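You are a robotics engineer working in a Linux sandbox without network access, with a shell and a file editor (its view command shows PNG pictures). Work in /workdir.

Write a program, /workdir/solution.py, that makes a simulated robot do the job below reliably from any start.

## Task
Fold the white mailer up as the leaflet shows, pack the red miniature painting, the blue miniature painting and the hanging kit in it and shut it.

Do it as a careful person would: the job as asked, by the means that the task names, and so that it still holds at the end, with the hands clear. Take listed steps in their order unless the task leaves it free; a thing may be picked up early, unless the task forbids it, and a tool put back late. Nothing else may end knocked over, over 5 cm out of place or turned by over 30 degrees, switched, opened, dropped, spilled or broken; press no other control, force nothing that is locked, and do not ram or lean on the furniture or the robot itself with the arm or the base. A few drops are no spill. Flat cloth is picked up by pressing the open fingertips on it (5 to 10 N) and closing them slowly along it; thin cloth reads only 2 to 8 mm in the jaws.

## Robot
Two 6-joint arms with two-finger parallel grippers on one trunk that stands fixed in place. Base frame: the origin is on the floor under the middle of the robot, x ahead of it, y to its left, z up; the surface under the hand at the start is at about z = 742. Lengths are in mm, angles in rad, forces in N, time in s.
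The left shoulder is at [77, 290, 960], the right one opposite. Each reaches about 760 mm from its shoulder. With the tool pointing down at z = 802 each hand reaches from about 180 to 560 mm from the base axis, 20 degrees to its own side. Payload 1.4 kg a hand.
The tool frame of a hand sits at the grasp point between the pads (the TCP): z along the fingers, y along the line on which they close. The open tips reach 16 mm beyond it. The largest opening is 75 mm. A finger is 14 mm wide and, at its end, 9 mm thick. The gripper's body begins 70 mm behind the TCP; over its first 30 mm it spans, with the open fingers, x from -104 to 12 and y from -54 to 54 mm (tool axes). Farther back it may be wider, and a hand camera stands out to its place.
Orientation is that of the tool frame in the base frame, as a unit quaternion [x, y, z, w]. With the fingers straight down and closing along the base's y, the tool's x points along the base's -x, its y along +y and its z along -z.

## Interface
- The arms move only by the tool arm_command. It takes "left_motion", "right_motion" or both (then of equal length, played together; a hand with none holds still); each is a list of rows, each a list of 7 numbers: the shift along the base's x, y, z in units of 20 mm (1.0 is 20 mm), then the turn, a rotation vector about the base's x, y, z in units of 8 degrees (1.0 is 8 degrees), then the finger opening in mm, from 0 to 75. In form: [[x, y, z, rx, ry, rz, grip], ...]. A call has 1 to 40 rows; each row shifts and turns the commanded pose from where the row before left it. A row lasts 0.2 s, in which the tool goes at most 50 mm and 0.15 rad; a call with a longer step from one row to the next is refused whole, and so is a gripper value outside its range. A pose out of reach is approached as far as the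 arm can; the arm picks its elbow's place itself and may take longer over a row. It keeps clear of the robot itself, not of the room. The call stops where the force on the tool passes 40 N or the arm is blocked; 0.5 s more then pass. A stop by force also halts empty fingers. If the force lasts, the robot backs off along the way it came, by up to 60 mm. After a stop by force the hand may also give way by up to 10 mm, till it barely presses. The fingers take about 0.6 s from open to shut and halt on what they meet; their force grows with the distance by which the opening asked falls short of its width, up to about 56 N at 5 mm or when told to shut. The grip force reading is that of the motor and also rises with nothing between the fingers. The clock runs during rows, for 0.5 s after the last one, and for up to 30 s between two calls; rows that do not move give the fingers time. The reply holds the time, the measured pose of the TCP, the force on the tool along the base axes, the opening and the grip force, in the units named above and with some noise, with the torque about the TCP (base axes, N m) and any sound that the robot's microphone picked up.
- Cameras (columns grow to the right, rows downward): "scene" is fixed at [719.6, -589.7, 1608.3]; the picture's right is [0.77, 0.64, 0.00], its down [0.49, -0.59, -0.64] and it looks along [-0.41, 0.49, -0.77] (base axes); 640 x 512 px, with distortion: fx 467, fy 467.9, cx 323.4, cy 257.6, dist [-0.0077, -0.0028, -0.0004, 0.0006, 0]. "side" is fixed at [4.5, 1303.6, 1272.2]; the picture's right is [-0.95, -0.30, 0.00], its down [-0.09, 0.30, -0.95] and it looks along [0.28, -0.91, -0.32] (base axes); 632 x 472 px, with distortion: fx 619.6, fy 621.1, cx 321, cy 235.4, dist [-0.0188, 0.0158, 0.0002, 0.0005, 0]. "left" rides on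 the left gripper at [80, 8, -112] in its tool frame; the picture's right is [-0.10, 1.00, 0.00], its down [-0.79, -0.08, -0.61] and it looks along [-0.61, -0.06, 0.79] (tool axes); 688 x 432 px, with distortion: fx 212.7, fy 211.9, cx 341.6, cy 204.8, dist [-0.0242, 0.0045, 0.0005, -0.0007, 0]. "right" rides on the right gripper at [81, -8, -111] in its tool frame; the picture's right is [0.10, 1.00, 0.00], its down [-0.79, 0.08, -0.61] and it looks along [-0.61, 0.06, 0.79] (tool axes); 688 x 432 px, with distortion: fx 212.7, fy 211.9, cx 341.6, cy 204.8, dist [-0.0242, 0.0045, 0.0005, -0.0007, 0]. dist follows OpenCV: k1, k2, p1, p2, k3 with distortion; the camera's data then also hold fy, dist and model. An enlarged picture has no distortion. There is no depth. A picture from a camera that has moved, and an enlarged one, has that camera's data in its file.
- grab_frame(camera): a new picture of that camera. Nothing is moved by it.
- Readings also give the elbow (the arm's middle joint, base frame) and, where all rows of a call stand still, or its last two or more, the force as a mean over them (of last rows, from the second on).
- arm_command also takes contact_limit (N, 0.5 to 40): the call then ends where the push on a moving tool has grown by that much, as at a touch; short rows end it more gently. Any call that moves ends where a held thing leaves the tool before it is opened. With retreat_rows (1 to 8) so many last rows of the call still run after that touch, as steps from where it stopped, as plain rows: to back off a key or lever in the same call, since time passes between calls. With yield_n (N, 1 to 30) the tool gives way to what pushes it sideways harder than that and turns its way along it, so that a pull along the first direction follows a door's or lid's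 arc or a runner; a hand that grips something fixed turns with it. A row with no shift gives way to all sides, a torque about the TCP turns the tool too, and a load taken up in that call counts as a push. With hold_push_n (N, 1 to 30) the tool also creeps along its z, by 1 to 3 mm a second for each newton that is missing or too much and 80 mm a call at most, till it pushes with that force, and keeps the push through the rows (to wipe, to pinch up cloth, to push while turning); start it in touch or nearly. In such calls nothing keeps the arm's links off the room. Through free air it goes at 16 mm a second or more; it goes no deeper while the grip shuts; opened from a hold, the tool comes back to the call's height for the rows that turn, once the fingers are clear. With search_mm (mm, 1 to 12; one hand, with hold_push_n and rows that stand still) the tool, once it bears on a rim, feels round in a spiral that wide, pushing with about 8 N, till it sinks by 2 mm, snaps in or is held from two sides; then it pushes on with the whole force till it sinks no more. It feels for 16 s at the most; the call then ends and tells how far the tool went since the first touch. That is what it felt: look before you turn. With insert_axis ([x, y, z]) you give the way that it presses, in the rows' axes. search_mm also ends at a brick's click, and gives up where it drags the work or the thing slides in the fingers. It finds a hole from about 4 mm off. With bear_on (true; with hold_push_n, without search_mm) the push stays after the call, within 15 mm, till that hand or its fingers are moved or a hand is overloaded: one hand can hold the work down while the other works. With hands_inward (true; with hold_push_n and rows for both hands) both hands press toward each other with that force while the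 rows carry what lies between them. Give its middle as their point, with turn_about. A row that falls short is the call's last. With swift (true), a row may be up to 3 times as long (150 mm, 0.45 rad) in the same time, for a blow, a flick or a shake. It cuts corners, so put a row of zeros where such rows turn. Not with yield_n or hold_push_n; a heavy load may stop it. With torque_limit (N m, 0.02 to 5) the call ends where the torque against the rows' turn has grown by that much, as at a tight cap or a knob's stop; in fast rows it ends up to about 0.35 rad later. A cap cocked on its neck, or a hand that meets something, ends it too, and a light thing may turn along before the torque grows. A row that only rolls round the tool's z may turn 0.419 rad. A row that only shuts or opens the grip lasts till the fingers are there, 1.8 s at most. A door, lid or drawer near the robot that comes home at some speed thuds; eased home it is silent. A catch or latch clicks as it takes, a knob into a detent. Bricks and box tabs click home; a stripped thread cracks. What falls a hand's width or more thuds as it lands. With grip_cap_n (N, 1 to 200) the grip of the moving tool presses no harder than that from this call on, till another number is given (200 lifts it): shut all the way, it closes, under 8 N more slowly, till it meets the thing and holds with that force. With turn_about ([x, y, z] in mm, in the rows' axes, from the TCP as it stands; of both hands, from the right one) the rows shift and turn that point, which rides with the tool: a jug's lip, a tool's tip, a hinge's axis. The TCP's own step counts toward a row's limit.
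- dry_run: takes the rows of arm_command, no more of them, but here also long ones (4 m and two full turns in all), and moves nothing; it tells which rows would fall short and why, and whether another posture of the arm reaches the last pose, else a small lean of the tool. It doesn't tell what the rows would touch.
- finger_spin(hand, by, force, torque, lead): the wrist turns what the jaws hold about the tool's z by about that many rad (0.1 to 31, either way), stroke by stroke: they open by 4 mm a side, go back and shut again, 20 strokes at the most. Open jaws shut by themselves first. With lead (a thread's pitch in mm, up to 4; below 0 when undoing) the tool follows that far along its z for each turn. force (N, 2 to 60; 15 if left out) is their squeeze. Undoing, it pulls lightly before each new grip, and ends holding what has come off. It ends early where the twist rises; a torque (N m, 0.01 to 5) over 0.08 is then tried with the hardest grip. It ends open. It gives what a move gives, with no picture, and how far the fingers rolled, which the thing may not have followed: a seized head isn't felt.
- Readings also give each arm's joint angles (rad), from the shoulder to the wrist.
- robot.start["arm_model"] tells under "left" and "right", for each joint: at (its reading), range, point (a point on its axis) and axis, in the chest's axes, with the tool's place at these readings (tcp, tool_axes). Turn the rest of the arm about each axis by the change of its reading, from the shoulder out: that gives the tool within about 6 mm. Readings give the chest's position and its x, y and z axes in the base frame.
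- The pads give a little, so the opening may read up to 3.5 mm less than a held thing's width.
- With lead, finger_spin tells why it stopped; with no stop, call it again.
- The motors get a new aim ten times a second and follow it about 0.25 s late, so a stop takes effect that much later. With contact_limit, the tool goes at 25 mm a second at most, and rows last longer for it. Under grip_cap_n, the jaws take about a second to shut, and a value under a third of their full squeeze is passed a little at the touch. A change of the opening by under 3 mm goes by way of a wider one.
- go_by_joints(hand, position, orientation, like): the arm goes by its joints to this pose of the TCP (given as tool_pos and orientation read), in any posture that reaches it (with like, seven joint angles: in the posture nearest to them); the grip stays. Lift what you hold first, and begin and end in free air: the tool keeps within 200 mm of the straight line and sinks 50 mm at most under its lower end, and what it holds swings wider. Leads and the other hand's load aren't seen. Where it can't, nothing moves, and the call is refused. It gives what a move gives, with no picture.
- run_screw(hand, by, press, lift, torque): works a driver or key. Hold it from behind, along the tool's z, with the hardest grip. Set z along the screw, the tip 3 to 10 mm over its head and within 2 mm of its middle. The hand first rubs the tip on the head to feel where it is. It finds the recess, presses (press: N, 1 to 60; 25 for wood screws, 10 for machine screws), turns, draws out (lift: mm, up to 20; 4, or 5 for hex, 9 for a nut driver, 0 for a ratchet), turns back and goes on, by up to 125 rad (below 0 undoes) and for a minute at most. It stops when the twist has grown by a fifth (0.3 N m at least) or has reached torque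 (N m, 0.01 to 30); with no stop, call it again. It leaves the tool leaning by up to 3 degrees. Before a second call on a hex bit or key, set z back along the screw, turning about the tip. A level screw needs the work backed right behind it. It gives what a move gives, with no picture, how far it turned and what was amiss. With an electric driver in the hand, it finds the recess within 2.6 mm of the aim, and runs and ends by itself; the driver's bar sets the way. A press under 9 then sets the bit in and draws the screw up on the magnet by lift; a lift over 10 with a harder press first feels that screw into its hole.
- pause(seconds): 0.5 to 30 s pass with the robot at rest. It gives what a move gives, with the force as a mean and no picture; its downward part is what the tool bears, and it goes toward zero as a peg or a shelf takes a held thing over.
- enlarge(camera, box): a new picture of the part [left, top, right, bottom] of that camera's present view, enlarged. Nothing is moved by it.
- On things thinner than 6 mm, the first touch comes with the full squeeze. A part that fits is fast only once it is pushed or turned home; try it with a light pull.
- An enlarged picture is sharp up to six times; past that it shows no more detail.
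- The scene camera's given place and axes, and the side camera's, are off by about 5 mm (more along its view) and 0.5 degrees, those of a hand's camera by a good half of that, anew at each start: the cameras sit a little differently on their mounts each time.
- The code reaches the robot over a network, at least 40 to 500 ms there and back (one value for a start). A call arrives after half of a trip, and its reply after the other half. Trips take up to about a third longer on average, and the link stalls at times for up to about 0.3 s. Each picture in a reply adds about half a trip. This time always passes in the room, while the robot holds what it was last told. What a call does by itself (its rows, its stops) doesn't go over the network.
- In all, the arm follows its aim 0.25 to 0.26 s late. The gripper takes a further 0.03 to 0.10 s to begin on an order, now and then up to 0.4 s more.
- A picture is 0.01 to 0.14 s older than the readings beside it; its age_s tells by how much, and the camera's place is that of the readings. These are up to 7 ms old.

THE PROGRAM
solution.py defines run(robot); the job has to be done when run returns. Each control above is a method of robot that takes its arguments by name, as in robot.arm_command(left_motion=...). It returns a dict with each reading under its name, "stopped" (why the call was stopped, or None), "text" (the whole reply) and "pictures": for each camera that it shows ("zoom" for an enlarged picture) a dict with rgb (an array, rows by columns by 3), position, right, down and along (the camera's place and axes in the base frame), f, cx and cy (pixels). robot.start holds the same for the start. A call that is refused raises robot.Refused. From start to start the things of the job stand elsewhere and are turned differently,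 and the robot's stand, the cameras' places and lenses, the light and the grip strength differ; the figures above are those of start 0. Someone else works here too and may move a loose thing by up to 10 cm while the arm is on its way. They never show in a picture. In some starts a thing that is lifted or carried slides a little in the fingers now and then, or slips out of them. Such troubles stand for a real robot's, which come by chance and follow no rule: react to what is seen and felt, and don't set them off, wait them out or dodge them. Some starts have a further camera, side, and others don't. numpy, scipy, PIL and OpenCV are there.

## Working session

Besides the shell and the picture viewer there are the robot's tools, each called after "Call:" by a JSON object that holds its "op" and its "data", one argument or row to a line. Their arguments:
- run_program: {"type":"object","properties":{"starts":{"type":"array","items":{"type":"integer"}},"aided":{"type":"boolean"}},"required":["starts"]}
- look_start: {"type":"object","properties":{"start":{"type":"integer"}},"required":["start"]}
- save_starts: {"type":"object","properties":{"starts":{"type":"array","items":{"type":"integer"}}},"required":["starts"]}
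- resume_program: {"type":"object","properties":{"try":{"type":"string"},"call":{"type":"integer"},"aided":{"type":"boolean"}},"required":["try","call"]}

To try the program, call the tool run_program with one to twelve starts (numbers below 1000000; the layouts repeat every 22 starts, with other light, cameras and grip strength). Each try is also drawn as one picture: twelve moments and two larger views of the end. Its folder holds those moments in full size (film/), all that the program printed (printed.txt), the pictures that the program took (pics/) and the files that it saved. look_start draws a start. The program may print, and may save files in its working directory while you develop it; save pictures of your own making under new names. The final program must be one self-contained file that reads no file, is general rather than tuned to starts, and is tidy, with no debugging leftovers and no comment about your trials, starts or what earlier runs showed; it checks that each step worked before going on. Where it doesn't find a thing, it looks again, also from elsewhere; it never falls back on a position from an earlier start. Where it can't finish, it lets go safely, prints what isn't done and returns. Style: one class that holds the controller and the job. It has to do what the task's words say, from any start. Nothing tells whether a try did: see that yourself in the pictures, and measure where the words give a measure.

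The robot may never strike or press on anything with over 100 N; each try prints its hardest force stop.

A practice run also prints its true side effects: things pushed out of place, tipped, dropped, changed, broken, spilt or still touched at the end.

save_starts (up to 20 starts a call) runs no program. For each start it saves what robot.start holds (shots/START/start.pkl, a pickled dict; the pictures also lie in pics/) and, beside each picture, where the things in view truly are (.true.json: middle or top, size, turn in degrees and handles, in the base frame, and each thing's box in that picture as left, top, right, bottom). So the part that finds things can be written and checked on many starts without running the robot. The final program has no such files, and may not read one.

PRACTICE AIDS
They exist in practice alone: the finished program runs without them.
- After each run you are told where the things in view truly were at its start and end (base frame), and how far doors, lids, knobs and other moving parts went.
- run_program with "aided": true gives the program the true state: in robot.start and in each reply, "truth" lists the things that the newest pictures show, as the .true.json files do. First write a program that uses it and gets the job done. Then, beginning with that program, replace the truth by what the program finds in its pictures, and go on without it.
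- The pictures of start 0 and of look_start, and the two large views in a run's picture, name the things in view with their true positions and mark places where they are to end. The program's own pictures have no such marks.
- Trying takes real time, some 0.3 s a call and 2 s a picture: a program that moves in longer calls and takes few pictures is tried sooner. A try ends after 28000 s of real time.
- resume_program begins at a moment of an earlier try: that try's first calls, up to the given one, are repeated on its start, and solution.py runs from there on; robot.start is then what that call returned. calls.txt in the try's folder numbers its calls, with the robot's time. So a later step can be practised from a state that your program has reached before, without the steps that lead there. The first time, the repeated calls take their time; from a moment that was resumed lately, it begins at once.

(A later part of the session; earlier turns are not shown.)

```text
truly, at the start (base frame, mm): white mailer middle [391.0, -56.0, 744.0], turned -76.0 degrees; red miniature painting middle [299.0, 245.0, 750.0], turned -73.0 degrees; white mailer inside top [395.0, -55.0, 745.0], turned -76.0 degrees; blue miniature painting middle [521.0, 195.0, 750.0], turned 3.0 degrees; hanging kit middle [399.0, -405.0, 750.0], turned 133.0 degrees; white mailer front wall middle [301.0, -78.0, 744.0], turned to 0.0 degrees (shut 90.0, open 0.0); white mailer right front ear middle [329.0, -189.0, 744.0], turned to -0.0 degrees (shut 90.0, open 0.0); white mailer right outer wall middle [422.0, -182.0, 744.0], turned to 0.0 degrees (shut 90.0, open 0.0); white mailer left front ear middle [275.0, 35.0, 744.0], turned to -0.0 degrees (shut 90.0, open 0.0); white mailer right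 wall top middle [431.0, -221.0, 744.0], turned to -0.0 degrees (shut 90.0, open 0.0); white mailer left outer wall middle [361.0, 70.0, 744.0], turned to -0.0 degrees (shut 90.0, open 0.0); white mailer left wall top middle [352.0, 109.0, 743.0], turned to 0.0 degrees (shut 90.0, open 0.0); white mailer left inner wall middle [342.0, 147.0, 744.0], turned to 0.0 degrees (shut 90.0, open 0.0); white mailer back wall middle [482.0, -34.0, 744.0], turned to 0.0 degrees (shut 90.0, open 0.0); white mailer right inner wall middle [440.0, -259.0, 744.0], turned to -0.0 degrees (shut 90.0, open 0.0); white mailer right back ear middle [507.0, -146.0, 744.0], turned to 0.0 degrees (shut 90.0, open 0.0)
truly, at the end (base frame, mm): white mailer middle [335.0, -2.0, 743.0], turned -93.0 degrees; red miniature painting middle [344.0, 2.0, 753.0], turned -91.0 degrees; white mailer inside top [339.0, -2.0, 745.0], turned -93.0 degrees; blue miniature painting middle [345.0, 6.0, 769.0], turned -91.0 degrees; hanging kit middle [344.0, -6.0, 785.0], turned -89.0 degrees; white mailer left wall top middle [339.0, 88.0, 817.0], turned to 90.0 degrees (shut 90.0, open 0.0); white mailer right wall top middle [330.0, -92.0, 817.0], turned to 89.9 degrees (shut 90.0, open 0.0); white mailer left outer wall middle [339.0, 91.0, 780.0], turned to 89.6 degrees (shut 90.0, open 0.0); white mailer left back ear middle [372.0, 86.0, 780.0], turned to 89.5 degrees (shut 90.0, open 0.0); white mailer left inner wall middle [339.0, 84.0, 781.0], turned to 89.5 degrees (shut 90.0, open 0.0); white mailer left front ear middle [306.0, 89.0, 780.0], turned to 89.5 degrees (shut 90.0, open 0.0); white mailer left lid wing middle [345.0, 74.0, 788.0], turned to 101.3 degrees (shut 90.0, open 0.0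); white mailer right outer wall middle [330.0, -96.0, 780.0], turned to 89.6 degrees (shut 90.0, open 0.0); white mailer right back ear middle [363.0, -94.0, 780.0], turned to 89.5 degrees (shut 90.0, open 0.0); white mailer right inner wall middle [330.0, -89.0, 781.0], turned to 89.6 degrees (shut 90.0, open 0.0); white mailer right lid wing middle [337.0, -79.0, 788.0], turned to 101.4 degrees (shut 90.0, open 0.0)
truly, parts that move: white mailer front wall turns from 90 (shut) to 0 (open) degrees: 0 at the start, 0 to 150.9 on the way, 86.8 at the end; white mailer right front ear turns from 90 (shut) to 0 (open) degrees: -0 at the start, -38 to 172 on the way, 89.5 at the end; white mailer right outer wall turns from 90 (shut) to 0 (open) degrees: 0 at the start, -0.1 to 90.5 on the way, 89.6 at the end; white mailer left front ear turns from 90 (shut) to 0 (open) degrees: -0 at the start, -38 to 172 on the way, 89.5 at the end; white mailer right wall top turns from 90 (shut) to 0 (open) degrees: -0 at the start, -0 to 99.2 on the way, 89.9 at the end; white mailer left outer wall turns from 90 (shut) to 0 (open) degrees: -0 at the start, -0 to 90.5 on the way, 89.6 at the end; white mailer left wall top turns from 90 (shut) to 0 (open) degrees: 0 at the start, 0 to 99.3 on the way, 90 at the end; white mailer left inner wall turns from 90 (shut) to 0 (open) degrees: 0 at the start, 0 to 110.1 on the way, 89.5 at the end
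The mailer is folded, packed and shut.

start 203: the program ran to its end; ended at 1099 s after 502 calls; force stops 0; side effects: none; picture: runs/103_start203/film.png
truly, at the start (base frame, mm): white mailer middle [412.0, -175.0, 743.0], turned -17.0 degrees; red miniature painting middle [326.0, 268.0, 750.0], turned -19.0 degrees; white mailer inside top [413.0, -171.0, 745.0], turned -17.0 degrees; blue miniature painting middle [497.0, 276.0, 750.0], turned 48.0 degrees; hanging kit middle [364.0, -471.0, 750.0], turned 35.0 degrees; white mailer front wall middle [385.0, -264.0, 743.0], turned to 0.0 degrees (shut 90.0, open 0.0); white mailer left lid wing middle [362.0, 33.0, 743.0], turned to 0.0 degrees (shut 90.0, open 0.0); white mailer left front ear middle [275.0, -229.0, 743.0], turned to -0.0 degrees (shut 90.0, open 0.0); white mailer right front ear middle [495.0, -296.0, 743.0], turned to -0.0 degrees (shut 90.0, open 0.0); white mailer left back ear middle [329.0, -54.0, 743.0], turned to 0.0 degrees (shut 90.0, open 0.0); white mailer left outer wall middle [288.0, -137.0, 743.0], turned to -0.0 degrees (shut 90.0, open 0.0); white mailer tuck flap middle [492.0, 85.0, 743.0], turned to -0.0 degrees (shut 90.0, open 0.0); white mailer right outer wall middle [536.0, -213.0, 743.0], turned to -0.0 degrees (shut 90.0, open 0.0); white mailer lid middle [466.0, 1.0, 743.0], turned to -0.0 degrees (shut 90.0, open 0.0); white mailer left wall top middle [250.0, -125.0, 743.0], turned to -0.0 degrees (shut 90.0, open 0.0); white mailer back wall middle [440.0, -86.0, 743.0], turned to -0.0 degrees (shut 90.0, open 0.0)
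truly, at the end (base frame, mm): white mailer middle [340.0, -7.0, 743.0], turned -89.0 degrees; red miniature painting middle [349.0, -2.0, 753.0], turned -87.0 degrees; white mailer inside top [344.0, -7.0, 745.0], turned -89.0 degrees; blue miniature painting middle [350.0, 0.0, 769.0], turned -88.0 degrees; hanging kit middle [348.0, -10.0, 785.0], turned -88.0 degrees; white mailer left wall top middle [339.0, 83.0, 817.0], turned to 90.0 degrees (shut 90.0, open 0.0); white mailer right wall top middle [341.0, -98.0, 816.0], turned to 92.8 degrees (shut 90.0, open 0.0); white mailer left outer wall middle [339.0, 86.0, 780.0], turned to 89.6 degrees (shut 90.0, open 0.0); white mailer left back ear middle [371.0, 83.0, 780.0], turned to 89.5 degrees (shut 90.0, open 0.0); white mailer right outer wall middle [341.0, -101.0, 780.0], turned to 89.6 degrees (shut 90.0, open 0.0); white mailer left inner wall middle [339.0, 79.0, 781.0], turned to 89.5 degrees (shut 90.0, open 0.0); white mailer left lid wing middle [345.0, 69.0, 788.0], turned to 101.6 degrees (shut 90.0, open 0.0); white mailer right back ear middle [373.0, -97.0, 780.0], turned to 89.5 degrees (shut 90.0, open 0.0); white mailer left front ear middle [305.0, 82.0, 780.0], turned to 89.5 degrees (shut 90.0, open 0.0); white mailer right inner wall middle [341.0, -94.0, 780.0], turned to 86.7 degrees (shut 90.0, open 0.0); white mailer right front ear middle [307.0, -98.0, 780.0], turned to 89.5 degrees (shut 90.0, open 0.0)
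truly, parts that move: white mailer front wall turns from 90 (shut) to 0 (open) degrees: 0 at the start, 0 to 160.5 on the way, 86.7 at the end; white mailer left lid wing turns from 90 (shut) to 0 (open) degrees: 0 at the start, 0 to 172 on the way, 101.6 at the end; white mailer left front ear turns from 90 (shut) to 0 (open) degrees: -0 at the start, -71.4 to 172 on the way, 89.5 at the end; white mailer right front ear turns from 90 (shut) to 0 (open) degrees: -0 at the start, -71.4 to 172 on the way, 89.5 at the end; white mailer left back ear turns from 90 (shut) to 0 (open) degrees: 0 at the start, -34.4 to 171.9 on the way, 89.5 at the end; white mailer left outer wall turns from 90 (shut) to 0 (open) degrees: -0 at the start, -0 to 90.5 on the way, 89.6 at the end; white mailer tuck flap turns from 90 (shut) to 0 (open) degrees: -0 at the start, -1.4 to 114.2 on the way, 84.8 at the end; white mailer right outer wall turns from 90 (shut) to 0 (open) degrees: -0 at the start, -0 to 90.5 on the way, 89.6 at the end
The mailer is folded, packed and shut.

start 206: the program ran to its end; ended at 1191 s after 477 calls; force stops 0; side effects: none; picture: runs/103_start206/film.png
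truly, at the start (base frame, mm): white mailer middle [463.0, 11.0, 743.0], turned -139.0 degrees; red miniature painting middle [361.0, 188.0, 750.0], turned -156.0 degrees; white mailer inside top [466.0, 8.0, 745.0], turned -139.0 degrees; blue miniature painting middle [414.0, 344.0, 750.0], turned 168.0 degrees; hanging kit middle [412.0, -268.0, 750.0], turned -175.0 degrees; white mailer right inner wall middle [306.0, -127.0, 743.0], turned to 0.0 degrees (shut 90.0, open 0.0); white mailer right wall top middle [336.0, -101.0, 743.0], turned to 0.0 degrees (shut 90.0, open 0.0); white mailer right outer wall middle [365.0, -75.0, 743.0], turned to -0.0 degrees (shut 90.0, open 0.0); white mailer right front ear middle [316.0, 4.0, 743.0], turned to -0.0 degrees (shut 90.0, open 0.0); white mailer right back ear middle [437.0, -134.0, 743.0], turned to 0.0 degrees (shut 90.0, open 0.0); white mailer front wall middle [402.0, 81.0, 743.0], turned to 0.0 degrees (shut 90.0, open 0.0); white mailer left front ear middle [489.0, 156.0, 743.0], turned to -0.0 degrees (shut 90.0, open 0.0); white mailer right lid wing middle [503.0, -199.0, 743.0], turned to 0.0 degrees (shut 90.0, open 0.0); white mailer back wall middle [525.0, -59.0, 743.0], turned to -0.0 degrees (shut 90.0, open 0.0); white mailer left outer wall middle [561.0, 97.0, 743.0], turned to -0.0 degrees (shut 90.0, open 0.0); white mailer left wall top middle [591.0, 123.0, 743.0], turned to 0.0 degrees (shut 90.0, open 0.0)
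truly, at the end (base frame, mm): white mailer middle [346.0, 7.0, 743.0], turned -93.0 degrees; red miniature painting middle [356.0, 13.0, 753.0], turned -93.0 degrees; white mailer inside top [350.0, 7.0, 745.0], turned -93.0 degrees; blue miniature painting middle [354.0, 13.0, 769.0], turned 89.0 degrees; hanging kit middle [357.0, 4.0, 785.0], turned -92.0 degrees; white mailer left wall top middle [351.0, 97.0, 816.0], turned to 93.0 degrees (shut 90.0, open 0.0); white mailer right wall top middle [342.0, -83.0, 817.0], turned to 86.6 degrees (shut 90.0, open 0.0); white mailer left outer wall middle [351.0, 101.0, 780.0], turned to 89.6 degrees (shut 90.0, open 0.0); white mailer left back ear middle [383.0, 96.0, 780.0], turned to 89.5 degrees (shut 90.0, open 0.0); white mailer left inner wall middle [350.0, 94.0, 780.0], turned to 86.5 degrees (shut 90.0, open 0.0); white mailer left front ear middle [318.0, 99.0, 780.0], turned to 89.5 degrees (shut 90.0, open 0.0); white mailer left lid wing middle [356.0, 83.0, 788.0], turned to 101.8 degrees (shut 90.0, open 0.0); white mailer right outer wall middle [342.0, -86.0, 780.0], turned to 89.6 degrees (shut 90.0, open 0.0); white mailer right back ear middle [374.0, -84.0, 780.0], turned to 89.5 degrees (shut 90.0, open 0.0); white mailer right inner wall middle [342.0, -79.0, 781.0], turned to 92.9 degrees (shut 90.0, open 0.0); white mailer right lid wing middle [348.0, -69.0, 788.0], turned to 101.9 degrees (shut 90.0, open 0.0)
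truly, parts that move: white mailer right inner wall turns from 90 (shut) to 0 (open) degrees: 0 at the start, -0.1 to 102.6 on the way, 92.9 at the end; white mailer right wall top turns from 90 (shut) to 0 (open) degrees: 0 at the start, 0 to 99.5 on the way, 86.6 at the end; white mailer right outer wall turns from 90 (shut) to 0 (open) degrees: -0 at the start, -0.2 to 90.4 on the way, 89.6 at the end; white mailer right front ear turns from 90 (shut) to 0 (open) degrees: -0 at the start, -34.7 to 172 on the way, 89.5 at the end; white mailer right back ear turns from 90 (shut) to 0 (open) degrees: 0 at the start, -41.6 to 170.3 on the way, 89.5 at the end; white mailer front wall turns from 90 (shut) to 0 (open) degrees: 0 at the start, 0 to 150.1 on the way, 87.1 at the end; white mailer left front ear turns from 90 (shut) to 0 (open) degrees: -0 at the start, -34.7 to 172 on the way, 89.5 at the end; white mailer right lid wing turns from 90 (shut) to 0 (open) degrees: 0 at the start, 0 to 172 on the way, 101.9 at the end
The mailer is folded, packed and shut.

start 208: the program ran to its end; ended at 1121 s after 490 calls; force stops 0; side effects: none; picture: runs/103_start208/film.png
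truly, at the start (base frame, mm): white mailer middle [415.0, 164.0, 743.0], turned -131.0 degrees; red miniature painting middle [348.0, 385.0, 750.0], turned -162.0 degrees; white mailer inside top [418.0, 161.0, 745.0], turned -131.0 degrees; blue miniature painting middle [232.0, 307.0, 750.0], turned -86.0 degrees; hanging kit middle [310.0, -131.0, 750.0], turned -118.0 degrees; white mailer right inner wall middle [280.0, 5.0, 743.0], turned to 0.0 degrees (shut 90.0, open 0.0); white mailer right wall top middle [305.0, 35.0, 743.0], turned to 0.0 degrees (shut 90.0, open 0.0); white mailer right outer wall middle [331.0, 65.0, 743.0], turned to -0.0 degrees (shut 90.0, open 0.0); white mailer right front ear middle [271.0, 136.0, 743.0], turned to -0.0 degrees (shut 90.0, open 0.0); white mailer right back ear middle [410.0, 17.0, 743.0], turned to 0.0 degrees (shut 90.0, open 0.0); white mailer left front ear middle [421.0, 311.0, 743.0], turned to -0.0 degrees (shut 90.0, open 0.0); white mailer front wall middle [345.0, 224.0, 743.0], turned to 0.0 degrees (shut 90.0, open 0.0); white mailer right lid wing middle [484.0, -39.0, 743.0], turned to 0.0 degrees (shut 90.0, open 0.0); white mailer back wall middle [486.0, 103.0, 743.0], turned to -0.0 degrees (shut 90.0, open 0.0); white mailer left outer wall middle [500.0, 263.0, 743.0], turned to -0.0 degrees (shut 90.0, open 0.0); white mailer left wall top middle [526.0, 293.0, 743.0], turned to 0.0 degrees (shut 90.0, open 0.0)
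truly, at the end (base frame, mm): white mailer middle [335.0, 13.0, 743.0], turned -88.0 degrees; red miniature painting middle [343.0, 19.0, 753.0], turned 93.0 degrees; white mailer inside top [339.0, 14.0, 745.0], turned -88.0 degrees; blue miniature painting middle [344.0, 16.0, 769.0], turned -88.0 degrees; hanging kit middle [345.0, 11.0, 785.0], turned -87.0 degrees; white mailer left wall top middle [332.0, 104.0, 816.0], turned to 92.4 degrees (shut 90.0, open 0.0); white mailer right wall top middle [338.0, -77.0, 816.0], turned to 92.2 degrees (shut 90.0, open 0.0); white mailer left outer wall middle [332.0, 107.0, 780.0], turned to 89.6 degrees (shut 90.0, open 0.0); white mailer left back ear middle [364.0, 105.0, 779.0], turned to 89.5 degrees (shut 90.0, open 0.0); white mailer left inner wall middle [332.0, 100.0, 780.0], turned to 87.0 degrees (shut 90.0, open 0.0); white mailer left lid wing middle [338.0, 90.0, 788.0], turned to 100.9 degrees (shut 90.0, open 0.0); white mailer left front ear middle [299.0, 102.0, 780.0], turned to 89.5 degrees (shut 90.0, open 0.0); white mailer right outer wall middle [338.0, -80.0, 780.0], turned to 89.6 degrees (shut 90.0, open 0.0); white mailer right back ear middle [370.0, -76.0, 779.0], turned to 89.5 degrees (shut 90.0, open 0.0); white mailer right inner wall middle [338.0, -73.0, 780.0], turned to 87.2 degrees (shut 90.0, open 0.0); white mailer right front ear middle [305.0, -78.0, 780.0], turned to 89.5 degrees (shut 90.0, open 0.0)
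truly, parts that move: white mailer right inner wall turns from 90 (shut) to 0 (open) degrees: 0 at the start, -0.1 to 110.3 on the way, 87.2 at the end; white mailer right wall top turns from 90 (shut) to 0 (open) degrees: 0 at the start, 0 to 99.4 on the way, 92.2 at the end; white mailer right outer wall turns from 90 (shut) to 0 (open) degrees: -0 at the start, -0 to 90.4 on the way, 89.6 at the end; white mailer right front ear turns from 90 (shut) to 0 (open) degrees: -0 at the start, -40.9 to 172 on the way, 89.5 at the end; white mailer right back ear turns from 90 (shut) to 0 (open) degrees: 0 at the start, -56.3 to 171.7 on the way, 89.5 at the end; white mailer left front ear turns from 90 (shut) to 0 (open) degrees: -0 at the start, -40.9 to 172 on the way, 89.5 at the end; white mailer front wall turns from 90 (shut) to 0 (open) degrees: 0 at the start, 0 to 151.7 on the way, 87 at the end; white mailer right lid wing turns from 90 (shut) to 0 (open) degrees: 0 at the start, 0 to 172 on the way, 100.6 at the end
The mailer is folded, packed and shut.
```

```bash
cd /workdir; cat runs/103_start194/notes.txt | head -60; cat runs/103_start194/printed.txt; grep '!!' runs/103_*/notes.txt | head -40
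```

```text
[8] c0 calibrated 2 [0.2 0.3] [-10.2 412.    6.8]
[8] c0 leaflet (array([-377.2,  613.7,   -4.5]), array([-134.4,  202.8,    0. ])) 3
[22] c0 rocked 0
[23] c0 rocked 1
[24] c0 rocked 2
[26] c0 rocked 3.5
[27] c0 rocked 5
[28] c0 !! stopped in row 1 (right hand): the arm was blocked (hand on something outside); the comman []
[28] c0 rocked 6
[45] c0 calibrated 2 [0.2 0.3] [-17.2 418.    6.7]
[45] c0 leaflet (array([-383.8,  618.4,   -5.6]), array([-135.7,  197. ,    0. ])) 4
[59] c0 rocked 0
[60] c0 rocked 1
[61] c0 rocked 2
[63] c0 rocked 3.5
[64] c0 rocked 5
[65] c0 rocked 6
[82] c0 calibrated 2 [0.2 0.3] [-24.2 424.4   6.7]
[82] c0 leaflet (array([-390.5,  621.5,   -6. ]), array([-135.8,  192.4,    0. ])) 5
Stopped: the mailer is stuck in the leaflet's stand. Not done: finding the things, lifting the front wall, standing the front and back walls up, folding the side walls, packing, folding the wings and the flap, shutting the lid.
runs/103_start187/notes.txt:[1246] c4 !! stopped in row 2 (left hand): the held thing left the tool; the commanded pose is now the  []
runs/103_start189/notes.txt:[1046] c4 !! stopped in row 2 (left hand): the held thing left the tool; the commanded pose is now the  []
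runs/103_start191/notes.txt:[724] c2 !! stopped in row 20 (right hand): the force on the tool passed its limit at 40 N (the readin []
runs/103_start191/notes.txt:[1026] c4 !! stopped in row 6 (left hand): the held thing left the tool; the commanded pose is now the  []
runs/103_start191/notes.txt:[1029] c4 !! stopped in row 2 (left hand): the held thing left the tool; the commanded pose is now the  []
runs/103_start192/notes.txt:[1027] c4 !! stopped in row 2 (left hand): the held thing left the tool; the commanded pose is now the  []
runs/103_start193/notes.txt:[1001] c4 !! stopped in row 6 (left hand): the held thing left the tool; the commanded pose is now the  []
runs/103_start193/notes.txt:[1006] c4 !! stopped in row 2 (left hand): the held thing left the tool; the commanded pose is now the  []
runs/103_start194/notes.txt:[28] c0 !! stopped in row 1 (right hand): the arm was blocked (hand on something outside); the comman []
runs/103_start195/notes.txt:[1160] c4 !! stopped in row 2 (left hand): the held thing left the tool; the commanded pose is now the  []
runs/103_start196/notes.txt:[1024] c4 !! stopped in row 2 (left hand): the held thing left the tool; the commanded pose is now the  []
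runs/103_start196/notes.txt:[1024] c4 !! stopped in row 1 (left hand): the held thing left the tool; the commanded pose is now the  []
runs/103_start197/notes.txt:[1137] c4 !! stopped in row 2 (left hand): the held thing left the tool; the commanded pose is now the  []
runs/103_start203/notes.txt:[152] c0 !! stopped in row 14 (left hand): the arm was blocked (hand on something outside); the comman []
runs/103_start203/notes.txt:[1076] c4 !! stopped in row 6 (left hand): the held thing left the tool; the commanded pose is now the  []
runs/103_start206/notes.txt:[1163] c4 !! stopped in row 6 (left hand): the held thing left the tool; the commanded pose is now the  []
runs/103_start206/notes.txt:[1169] c4 !! stopped in row 2 (left hand): the held thing left the tool; the commanded pose is now the  []
runs/103_start208/notes.txt:[1097] c4 !! stopped in row 2 (left hand): the held thing left the tool; the commanded pose is now the  []
runs/103_start208/notes.txt:[1100] c4 !! stopped in row 2 (left hand): the held thing left the tool; the commanded pose is now the  []
runs/103_start208/notes.txt:[1101] c4 !! stopped in row 1 (left hand): the held thing left the tool; the commanded pose is now the  []
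```

```bash
cd /workdir; grep -n "def " src/d_cal.py; ls runs/103_start194 runs/103_start194/pics runs/103_start194/film
```

```text
3:    def rest_pose(self, hand):
6:    def rest(self, hands=HANDS):
9:    def look(self, expected, hands=HANDS):
29:    def recheck(self, *names, hands=HANDS):
32:    def lies_at(self, place, distance, turn):
36:    def find_blank(self):
45:    def view_blank(self, stands):
62:    def calibrate(self):
72:    def caught(self, leaflet):
77:    def rock_leaflet(self, leaflet, points):
85:        def rocked(angle, push=0, off=0):
98:    def free_blank(self):
112:    def note(self, *words):
runs/103_start194:
calls.txt
film
film.png
notes.txt
pics
printed.txt
solution.py

runs/103_start194/film:
00_0s.png
01_5s.png
02_20s.png
03_26s.png
04_31s.png
05_42s.png
06_51s.png
07_63s.png
08_68s.png
09_78s.png
10_88s.png
11_89s.png

runs/103_start194/pics:
000_left.json
000_left.png
000_right.json
000_right.png
000_scene.json
000_scene.png
000_side.json
000_side.png
004_left.json
004_left.png
005_right.json
005_right.png
006_scene.json
006_scene.png
008_left.json
008_left.png
009_right.json
009_right.png
029_left.json
029_left.png
030_right.json
030_right.png
031_scene.json
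031_scene.png
033_left.json
033_left.png
034_right.json
034_right.png
054_left.json
054_left.png
055_right.json
055_right.png
056_scene.json
056_scene.png
058_left.json
058_left.png
059_right.json
059_right.png
```

```bash
cd /workdir; cat src/d_cal.py; cat dev/x99.py | tail -60; grep -l rocked runs/*/notes.txt
```

```text
    # ------------------------------------------------------------ getting ready

    def rest_pose(self, hand):
        return self.aim(hand, *REST)

    def rest(self, hands=HANDS):
        self.travel({hand: (self.rest_pose(hand), 75) for hand in hands})

    def look(self, expected, hands=HANDS):
        """Finds the mailer's pose, and the creases that may have changed, each given with a guess at its angle."""
        guess, views = {**self.bend, **expected}, []
        for stand in (REST, ((240, 410, 250), 12, 5, 15), ((300, 330, 240), 25, 15, -20)):
            self.travel({hand: (self.aim(hand, *stand), 75) for hand in hands})
            views += [self.prepare(self.picture(hand)) for hand in hands]
            fits = [self.fit_mailer(views, self.box, guess, expected)]
            if fits[0].share < 0.35:
                for bend in (guess, self.bend):
                    boxes = [self.fit_box(views, self.box @ flat(*change), bend, [], (40, 20, 10, 5))[0]
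                             for change in itertools.product((-65, 0, 65), (-65, 0, 65), (-15, 15))]
                    box = max(boxes, key=lambda box: self.evidence(views, box, bend))
                    fits.append(self.fit_mailer(views, box, bend, expected))
            best = max(fits, key=lambda fit: fit.evidence)
            self.note('seen', best, expected)
            if best.share > 0.25 and best.evidence > 70 or best.share > 0.15 and best.evidence > 230:
                self.box, self.bend = best.box, best.bend
                return
        raise Failure('the mailer is not to be seen')

    def recheck(self, *names, hands=HANDS):
        self.look({name: self.bend[name] for name in names}, hands)

    def lies_at(self, place, distance, turn):
        x, y, heading = unflat(inv(flat(*place)) @ self.box)
        return np.hypot(x, y) < distance and abs(heading) < turn

    def find_blank(self):
        """Finds the flat mailer roughly."""
        for stand in (REST, ((200, 400, 280), 10, 10, 45), ((330, 330, 260), 25, 15, -20)):
            self.travel({hand: (self.aim(hand, *stand), 75) for hand in HANDS})
            self.box, match = self.search_blank([self.balance(self.picture(camera)) for camera in self.tint])
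            if match > 0.4:
                return
        raise Failure('the flat mailer is not to be seen')

    def view_blank(self, stands):
        """Learns the errors of arms and cameras by viewing the flat mailer; gives the views that show it well."""
        self.errors = {hand: np.zeros(24) for hand in HANDS}
        self.find_blank()
        sightings, misses = [], []
        for count, stand in enumerate(stands):
            self.move({hand: self.aim(hand, *stand) for hand in HANDS})
            for hand in HANDS:
                wanted = self.motor_joints(hand, self.aim(hand, *stand))[0]
                self.droop[hand] += np.clip(wanted - self.read_joints(hand), -.015, .015) / (count + 1)
            fits = [(view, self.locate_camera(view)) for view in [self.picture(hand) for hand in HANDS]]
            sightings += [(view, *fit) for view, fit in fits if fit]
            if sightings:
                misses = self.fit_errors(sightings)
        self.note('calibrated', len(sightings), misses, unflat(self.box))
        return [dict(view, pose=self.box @ camera, miss=miss) for (view, camera, _), miss in zip(sightings, misses)]

    def calibrate(self):
        """Views the flat mailer from many sides, and tells whether arms and cameras then agree."""
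        views = self.view_blank([REST, ((170, 400, 150), 0, 0, 90), ((100, 410, 110), 35, 10, 90),
                                 ((130, 460, 120), 10, 30, 45), ((240, 380, 110), -25, 15, 20),
                                 ((130, 340, 100), 10, 0, -30), ((90, 330, 90), 45, 0, 0),
                                 ((150, 280, 120), 5, -28, 85), ((130, 330, 150), 0, -12, 30)])
        self.brink = self.search_brink(views) if views else None
        self.note('brink', self.brink)
        return all(sum(view['camera'] == hand and view['miss'] < 5 for view in views) >= 6 for hand in HANDS)

    def caught(self, leaflet):
        """The points of the flat mailer's rims that lie within the leaflet's stand, in the stand's frame."""
        points = carry(inv(leaflet) @ self.box, self.rim_point)[:, :2]
        return points[(np.abs(points - (0, LEAFLET[1] / 2)) < np.array(LEAFLET) / 2 - 3).all(1)]

    def rock_leaflet(self, leaflet, points):
        """Rocks the leaflet's stand back a little, while the other hand holds down the blank that is caught in it."""
        clamp = carry(leaflet, (*points[points[:, 1] < points[:, 1].min() + 15].mean(0), 0))
        hand, along = HANDS[int(leaflet[0, 3] > 0)], np.clip(carry(inv(leaflet), clamp)[0], -170, 170)
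        spot = carry(inv(self.box), clamp)[:2]
        goal = self.standing(OTHER[hand], spot * 110 / norm(spot), 35, 20, 45)
        hold = 0.85 * self.pinning(OTHER[hand], goal)[1].push[2]

        def rocked(angle, push=0, off=0):
            x, y, z = carry(leaflet, spin('x', -angle) @ (along, 107 - LEAFLET[1] - off, 220) + (0, LEAFLET[1], 0))
            return Stop(self.aim(hand, (SIGN[hand] * x, y, z), 5, 78, 90), 0, (0, push, 0))

        self.travel({hand: rocked(0, 0, 35)})
        self.travel({OTHER[hand]: (up(50) @ goal, 0)})
        self.move({OTHER[hand]: [up(-6) @ goal, Stop(goal, None, (0, 0, hold))]}, step=12)
        for angle, push in ((0, 1), (1, 2.5), (2, 3.5), (3.5, 4), (5, 4.5), (6, 4.5)):
            self.move({hand: rocked(angle, push), OTHER[hand]: Stop(goal, None, (0, -push / 2, hold))}, step=6)
            self.note(f'rocked {angle}')
        self.move({hand: [rocked(3), rocked(0, 0, 35)], OTHER[hand]: [goal, up(60) @ goal]}, step=15)
        self.travel({OTHER[hand]: (self.rest_pose(OTHER[hand]), 75)})

    def free_blank(self):
        """Makes sure that no part of the flat mailer is caught in the leaflet's stand."""
        for attempt in range(3):
            views = self.view_blank([((190, 400, 220), 0, 20, 0)])
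            leaflet = self.search_leaflet(views) if views else None
            points = [] if leaflet is None else self.caught(leaflet)
            self.note('leaflet', leaflet is not None and (unflat(leaflet), carry(inv(self.box) @ leaflet, (210, 0, 0))), len(points))
            if not len(points):
                return
            if attempt == 2 or points[:, 1].max() > 18:
                break
            self.rock_leaflet(leaflet, points)
        raise Failure("the mailer is stuck in the leaflet's stand")

    def note(self, *words):
        pass

    mark = sync = note

import sys; sys.path.insert(0,'/workdir/dev')
from h import *
class D(Dev):
    REP=0
    def tr(s,tag=''):
        L=s.things.get('leaflet')
        if L: P=room(L)@flat(0,-96.5)
        print(f'  [{s.reading["time"]:.0f}]',tag,'box',unflat(s.tb),*(('leaf',unflat(P),'corner',carry(inv(s.tb)@P,(210,0,0))[:2]) if L else ()),{sh(k):v for k,v in s.tang.items() if abs(v)>1.5})
def run(robot): main(robot,job,cls=D)
def job(d):
    d.BLIND=1
    for h in HANDS: d.anchor(h)
    d.free_blank(); d.rest(); d.picture('scene'); d.tr('end')
runs/100_start150/notes.txt
runs/100_start172/notes.txt
runs/103_start194/notes.txt
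```

View /workdir/runs/103_start194/film.png

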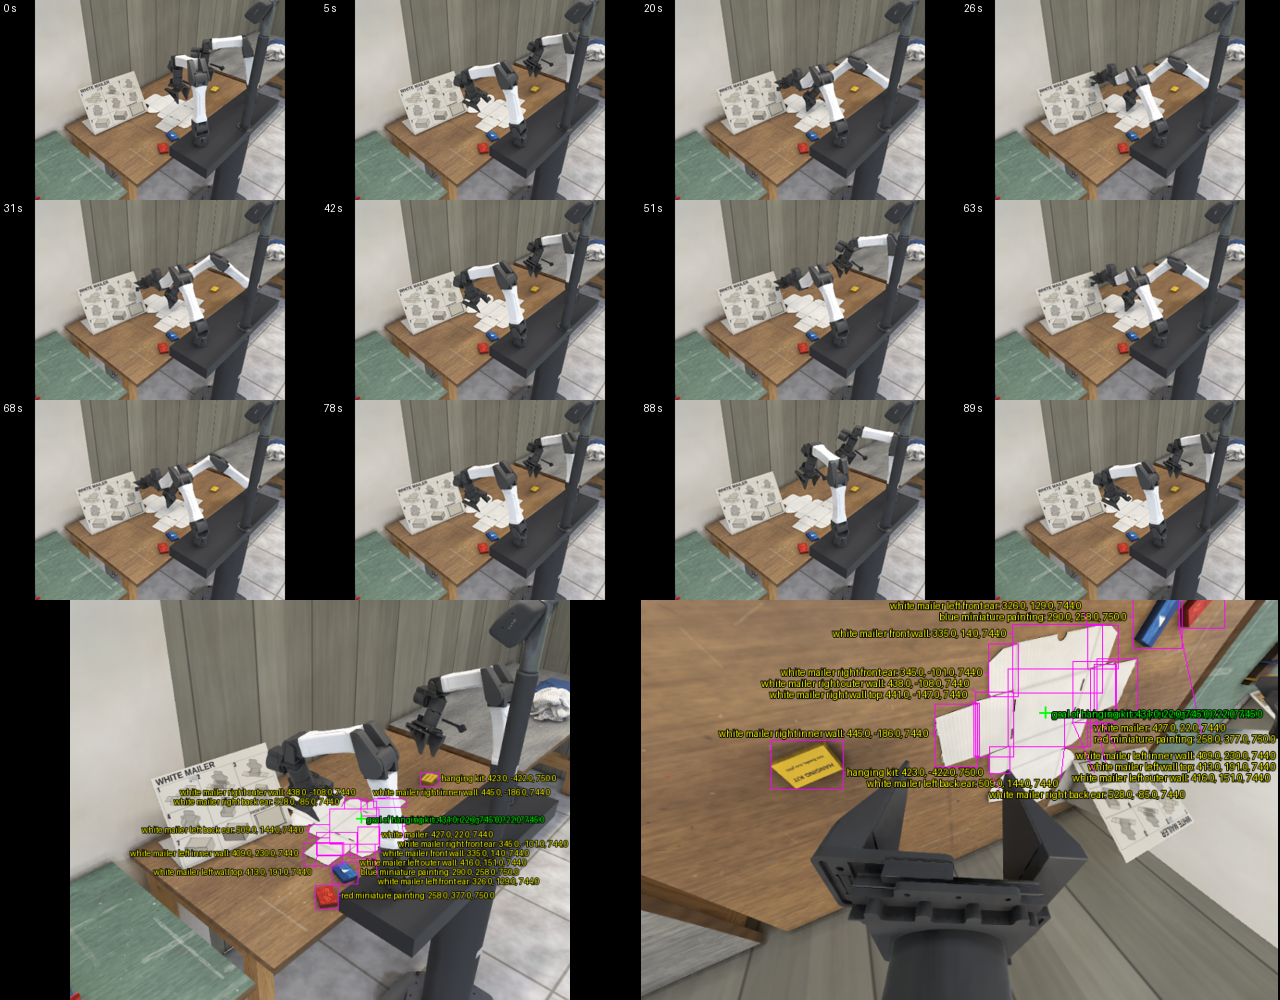

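```bash
cd /workdir; for r in 100_start150 100_start172; do echo == $r; head -24 runs/$r/notes.txt; done; ls runs | grep -E '^(9[0-9]|10[0-3])_' | tr '\n' ' '; grep -n "LEAFLET" src/*.py | head -20
```

```text
== 100_start150
[7] c0 calibrated 2 [0.3 0.6] [ -5.7 406.8   6.7]
[7] c0 leaflet (array([-372.8,  609.8,   -4.7]), array([-134.9,  202.9,    0. ])) 3
[21] c0 rocked 0
[22] c0 rocked 1
[23] c0 rocked 2
[24] c0 rocked 3.5
[25] c0 rocked 5
[30] c0 rocked 6
[46] c0 calibrated 2 [0.4 0.2] [-39.1 409.4 -22.9]
[46] c0 leaflet (array([-372.5,  620.3,   -5.8]), array([-188.3,  126.5,    0. ])) 0
[112] c0 calibrated 18 [1.1 2.  2.6 2.1 1.4 1.9 2.2 2.5 2.  1.3 1.7 2.2 2.9 2.4 2.8 2.1 2.3 3. ] [-55.8 408.8 -22.3]
[112] c0 brink 182.5
[112] c0
[128] c0 spotted blue miniature painting [-268.1  275.3   73.9] 0.9822177063248391 -0.7604174717329215
[130] c0 spotted blue miniature painting [-269.5  273.9   74. ] 1.1233076870499208 -20.36037244365167
[136] c0 parking 15
[152] c0 spotted hanging kit [410.1 432.7  11.7] 0.5652061699272902 15.0
[158] c0 parking 15
[173] c0 seen ev552 s0.88 [-56. 410. -22.] back:0
[173] c0 get_ready
[173] c0 plan 46.364721746542585 [('left', -1, -20, 0), (40, -20, 45)] (0, 0, np.float64(-21.542078306568218))
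[225] c0 flicked
[231] c0 stroked
[238] c0 seen ev545 s0.84 [-56. 411. -23.] back:0 front:51
== 100_start172
[7] c0 calibrated 2 [0.3 0.4] [ -8.7 407.5   6.5]
[7] c0 leaflet (array([-374.6,  611.3,   -5.2]), array([-134.8,  201.5,    0. ])) 3
[21] c0 rocked 0
[22] c0 rocked 1
[23] c0 rocked 2
[24] c0 rocked 3.5
[25] c0 rocked 5
[26] c0 rocked 6
[41] c0 calibrated 2 [0.3 0.4] [-25.8 408.2  -3.7]
[41] c0 leaflet (array([-378.8,  623.8,   -5.6]), array([-156.1,  185.5,    0. ])) 0
[104] c0 calibrated 18 [1.1 1.2 3.1 2.7 1.4 1.6 2.7 3.  1.1 2.3 3.4 3.3 1.8 2.4 2.9 1.9 1.6 3. ] [-40.5 407.7  -3.2]
[104] c0 brink 177.5
[104] c0
[118] c0 spotted blue miniature painting [-266.6  272.8   74.9] 1.7565677430668 -12.729587312112557
[125] c0 parking 15
[139] c0 spotted hanging kit [410.5 431.1  11.6] 0.47039284263107983 15.0
[146] c0 parking 15
[160] c0 seen ev560 s0.88 [-40. 408.  -3.] back:0
[160] c0 get_ready
[160] c0 plan 33.69432147110835 [('left', -1, -20, 180), (55, -20, 45)] (0, 0, np.float64(-19.488266721493048))
[209] c0 flicked
[215] c0 stroked
[224] c0 seen ev537 s0.87 [-44. 414.  -9.] back:0 front:48
[224] c0 raise_front
100_start132 100_start133 100_start135 100_start139 100_start143 100_start144 100_start147 100_start150 100_start151 100_start153 100_start165 100_start172 101_start154 101_start156 101_start157 101_start159 101_start160 101_start161 101_start162 101_start163 101_start164 101_start165 101_start166 101_start167 102_start176 102_start177 102_start178 102_start179 102_start181 102_start182 102_start183 102_start184 102_start185 102_start186 102_start188 102_start190 103_start187 103_start189 103_start191 103_start192 103_start193 103_start194 103_start195 103_start196 103_start197 103_start203 103_start206 103_start208 src/a_head.py:93:LEAFLET = (420, 193)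  # width and depth of the leaflet's stand
src/c_eye.py:169:        corner, half = flat(*-TABLE[0, 0, :2]), LEAFLET[0] / 2
src/d_cal.py:75:        return points[(np.abs(points - (0, LEAFLET[1] / 2)) < np.array(LEAFLET) / 2 - 3).all(1)]
src/d_cal.py:86:            x, y, z = carry(leaflet, spin('x', -angle) @ (along, 107 - LEAFLET[1] - off, 220) + (0, LEAFLET[1], 0))
```

```bash
cd /workdir; for r in runs/9[5-9]_*; do echo == $r; head -c 1500 $r/printed.txt; done 2>/dev/null | head -150
```

```text
== runs/9[5-9]_*
```

```bash
cd /workdir; cat runs/103_start194/calls.txt | cut -c1-260 | sed -n 8,32p; sed -n 150,200p src/c_eye.py; sed -n 60,100p src/a_head.py
```

```text
8 8.4 s grab_frame
9 8.9 s grab_frame
10 14.3 s arm_command
11 16.8 s arm_command
12 19.9 s arm_command
13 22.0 s arm_command
14 23.3 s arm_command
15 24.3 s arm_command
16 25.6 s arm_command
17 26.9 s arm_command
18 28.4 s arm_command
19 31.0 s arm_command
20 32.0 s go_by_joints
21 34.9 s arm_command
22 36.0 s go_by_joints
23 40.6 s arm_command
24 40.9 s grab_frame
25 41.5 s grab_frame
26 42.0 s grab_frame
27 44.9 s arm_command
28 45.3 s grab_frame
29 45.8 s grab_frame
30 51.0 s arm_command
31 53.5 s arm_command
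32 56.6 s arm_command
        for heading in headings:
            shape, unknown = (self.stencil(part, flat(70 * CELL, 70 * CELL, heading), (141, 141))
                              for part in (outlines, open_side))
            border = (cv2.dilate(shape, np.ones((13, 13))) - shape) * (1 - unknown)
            score = fftconvolve(table, (shape / shape.sum() - border / border.sum())[::-1, ::-1], 'same') / 2
            matches.append((score.max(), *TABLE.reshape(-1, 3)[score.argmax(), :2], heading))
        score, *place = max(matches)
        return flat(*place), score

    def search_blank(self, views):
        return self.search(self.table_map(views), [outline for *_, outline in PANELS.values()], range(-180, 180, 4))

    def search_brink(self, views):
        wood = (self.table_map(views)[:, np.abs(TABLE[0, :, 0]) < 400] < 0).mean(1)
        rise = np.convolve(wood, (1, 1, 1, -1, -1, -1), 'same') * (TABLE[:, 0, 1] < 350)
        return TABLE[rise.argmax(), 0, 1] - CELL / 2

    def search_leaflet(self, views):
        """The middle of the leaflet's lower edge, with y pointing behind it; None if it is not seen."""
        corner, half = flat(*-TABLE[0, 0, :2]), LEAFLET[0] / 2
        blank = self.stencil([outline for *_, outline in PANELS.values()], corner @ self.box, TABLE.shape[:2])
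        table = self.table_map(views) * (1 - cv2.dilate(blank, np.ones((3, 3)))) * (TABLE[..., 1] < 830)
        leaflet, match = self.search(table, [mirrored([(half, 0), (half, 25)])], range(-60, 61, 2),
                                     [mirrored([(half + 50, 15), (half + 50, 80)])])
        if match < 0.45:
            return None
        view = min(views, key=lambda view: norm((view['pose'] - leaflet)[:3, 3]))
        corners = [(-half, 36, 74), (-half, 0, 3), (half, 0, 3), (half, 36, 74)]
        points = np.concatenate([np.linspace(start, end, 30)[2:-2] for start, end in zip(corners, corners[1:])])
        directions = np.repeat(np.diff(corners, axis=0), 26, 0) / 100
        for reach in (20, 8, 3):
            pixels = self.project(view, carry(leaflet, points))
            tangent = self.project(view, carry(leaflet, points + directions)) - pixels
            outward = np.c_[-tangent[:, 1], tangent[:, 0]] / norm(tangent, axis=1)[:, None]
            found, offsets = self.edges(view, pixels, outward, reach)

            def misses(change):
                moved = self.project(view, carry(leaflet @ flat(*change), points)) - pixels
                return np.r_[((moved * outward).sum(1) - offsets)[found], change / 20]

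            leaflet = leaflet @ flat(*refine(misses, np.zeros(3), 5, reach / 5)[0])
        return leaflet

    def locate_camera(self, view):
        """The camera's pose in the frame of the flat blank, with a weight matrix; None if no fit is good."""
        guess = inv(self.box) @ view['pose']
        for turn in np.radians(5) * np.r_[np.zeros((1, 3)), np.eye(3), -np.eye(3)]:
            fit = self.fit_camera(view, guess @ pose(rot(turn), 0))
            if fit and norm(unrot(inv(guess) @ fit[0])) < np.radians(12) and norm((fit[0] - guess)[:3, 3]) < 50:
                return fit
        return None


def refine(misses, guess, rounds, soft):
    """Least squares that heeds misses beyond `soft` less and less. Gives the fit, its misses and its weight matrix."""
    guess = np.array(guess, float)
    for _ in range(rounds):
        now = misses(guess)
        heed = 1 / np.sqrt(1 + (now / soft) ** 2)
        slopes = np.array([(misses(guess + 0.01 * unit) - now) * 100 * heed for unit in np.eye(len(guess))])
        weight = slopes @ slopes.T + 1e-6 * np.eye(len(guess))
        guess -= np.linalg.solve(weight, slopes @ (now * heed))
    return guess, misses(guess), weight


def mirrored(half):
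    return half + [(-x, y) for x, y in half[::-1] if x]


inv = np.linalg.inv
norm = np.linalg.norm

HANDS = ('left', 'right')
SIGN = {'left': -1, 'right': 1}
OTHER = {'left': 'right', 'right': 'left'}
ROOM = pose(spin('z', -90), (0, 0, 742))  # the room frame in the robot's base frame
JOINTS = [0, 1, 3, 4, 5, 6]
SPRINGS = np.array([80, 80, 80, 10, 10, 10])  # stiffness of the joints, N m per rad
FRICTION = np.radians([.15, .35, .22, .25, .23, .2])  # the lag that their friction causes
DOWN = np.array([[0., -1, 0], [-1, 0, 0], [0, 0, -1]])  # fingers down, camera toward the robot
TIP = 16.0  # from the TCP to the fingertips
PAD = 8.4  # thickness of a fingertip
CARD = 2.8
WALL = 73.0
LEAFLET = (420, 193)  # width and depth of the leaflet's stand
CELL = 5
TABLE = np.stack(np.meshgrid(np.arange(-800, 801, CELL), np.arange(50, 901, CELL), [CARD]), -1)[:, :, 0]

# Where the mailer is worked on: x, y and heading.
SIDEWAYS = (150, 420, 90)
STRAIGHT = (0, 388, 0)
CLOSE_BY = (0, 350, 0)
```

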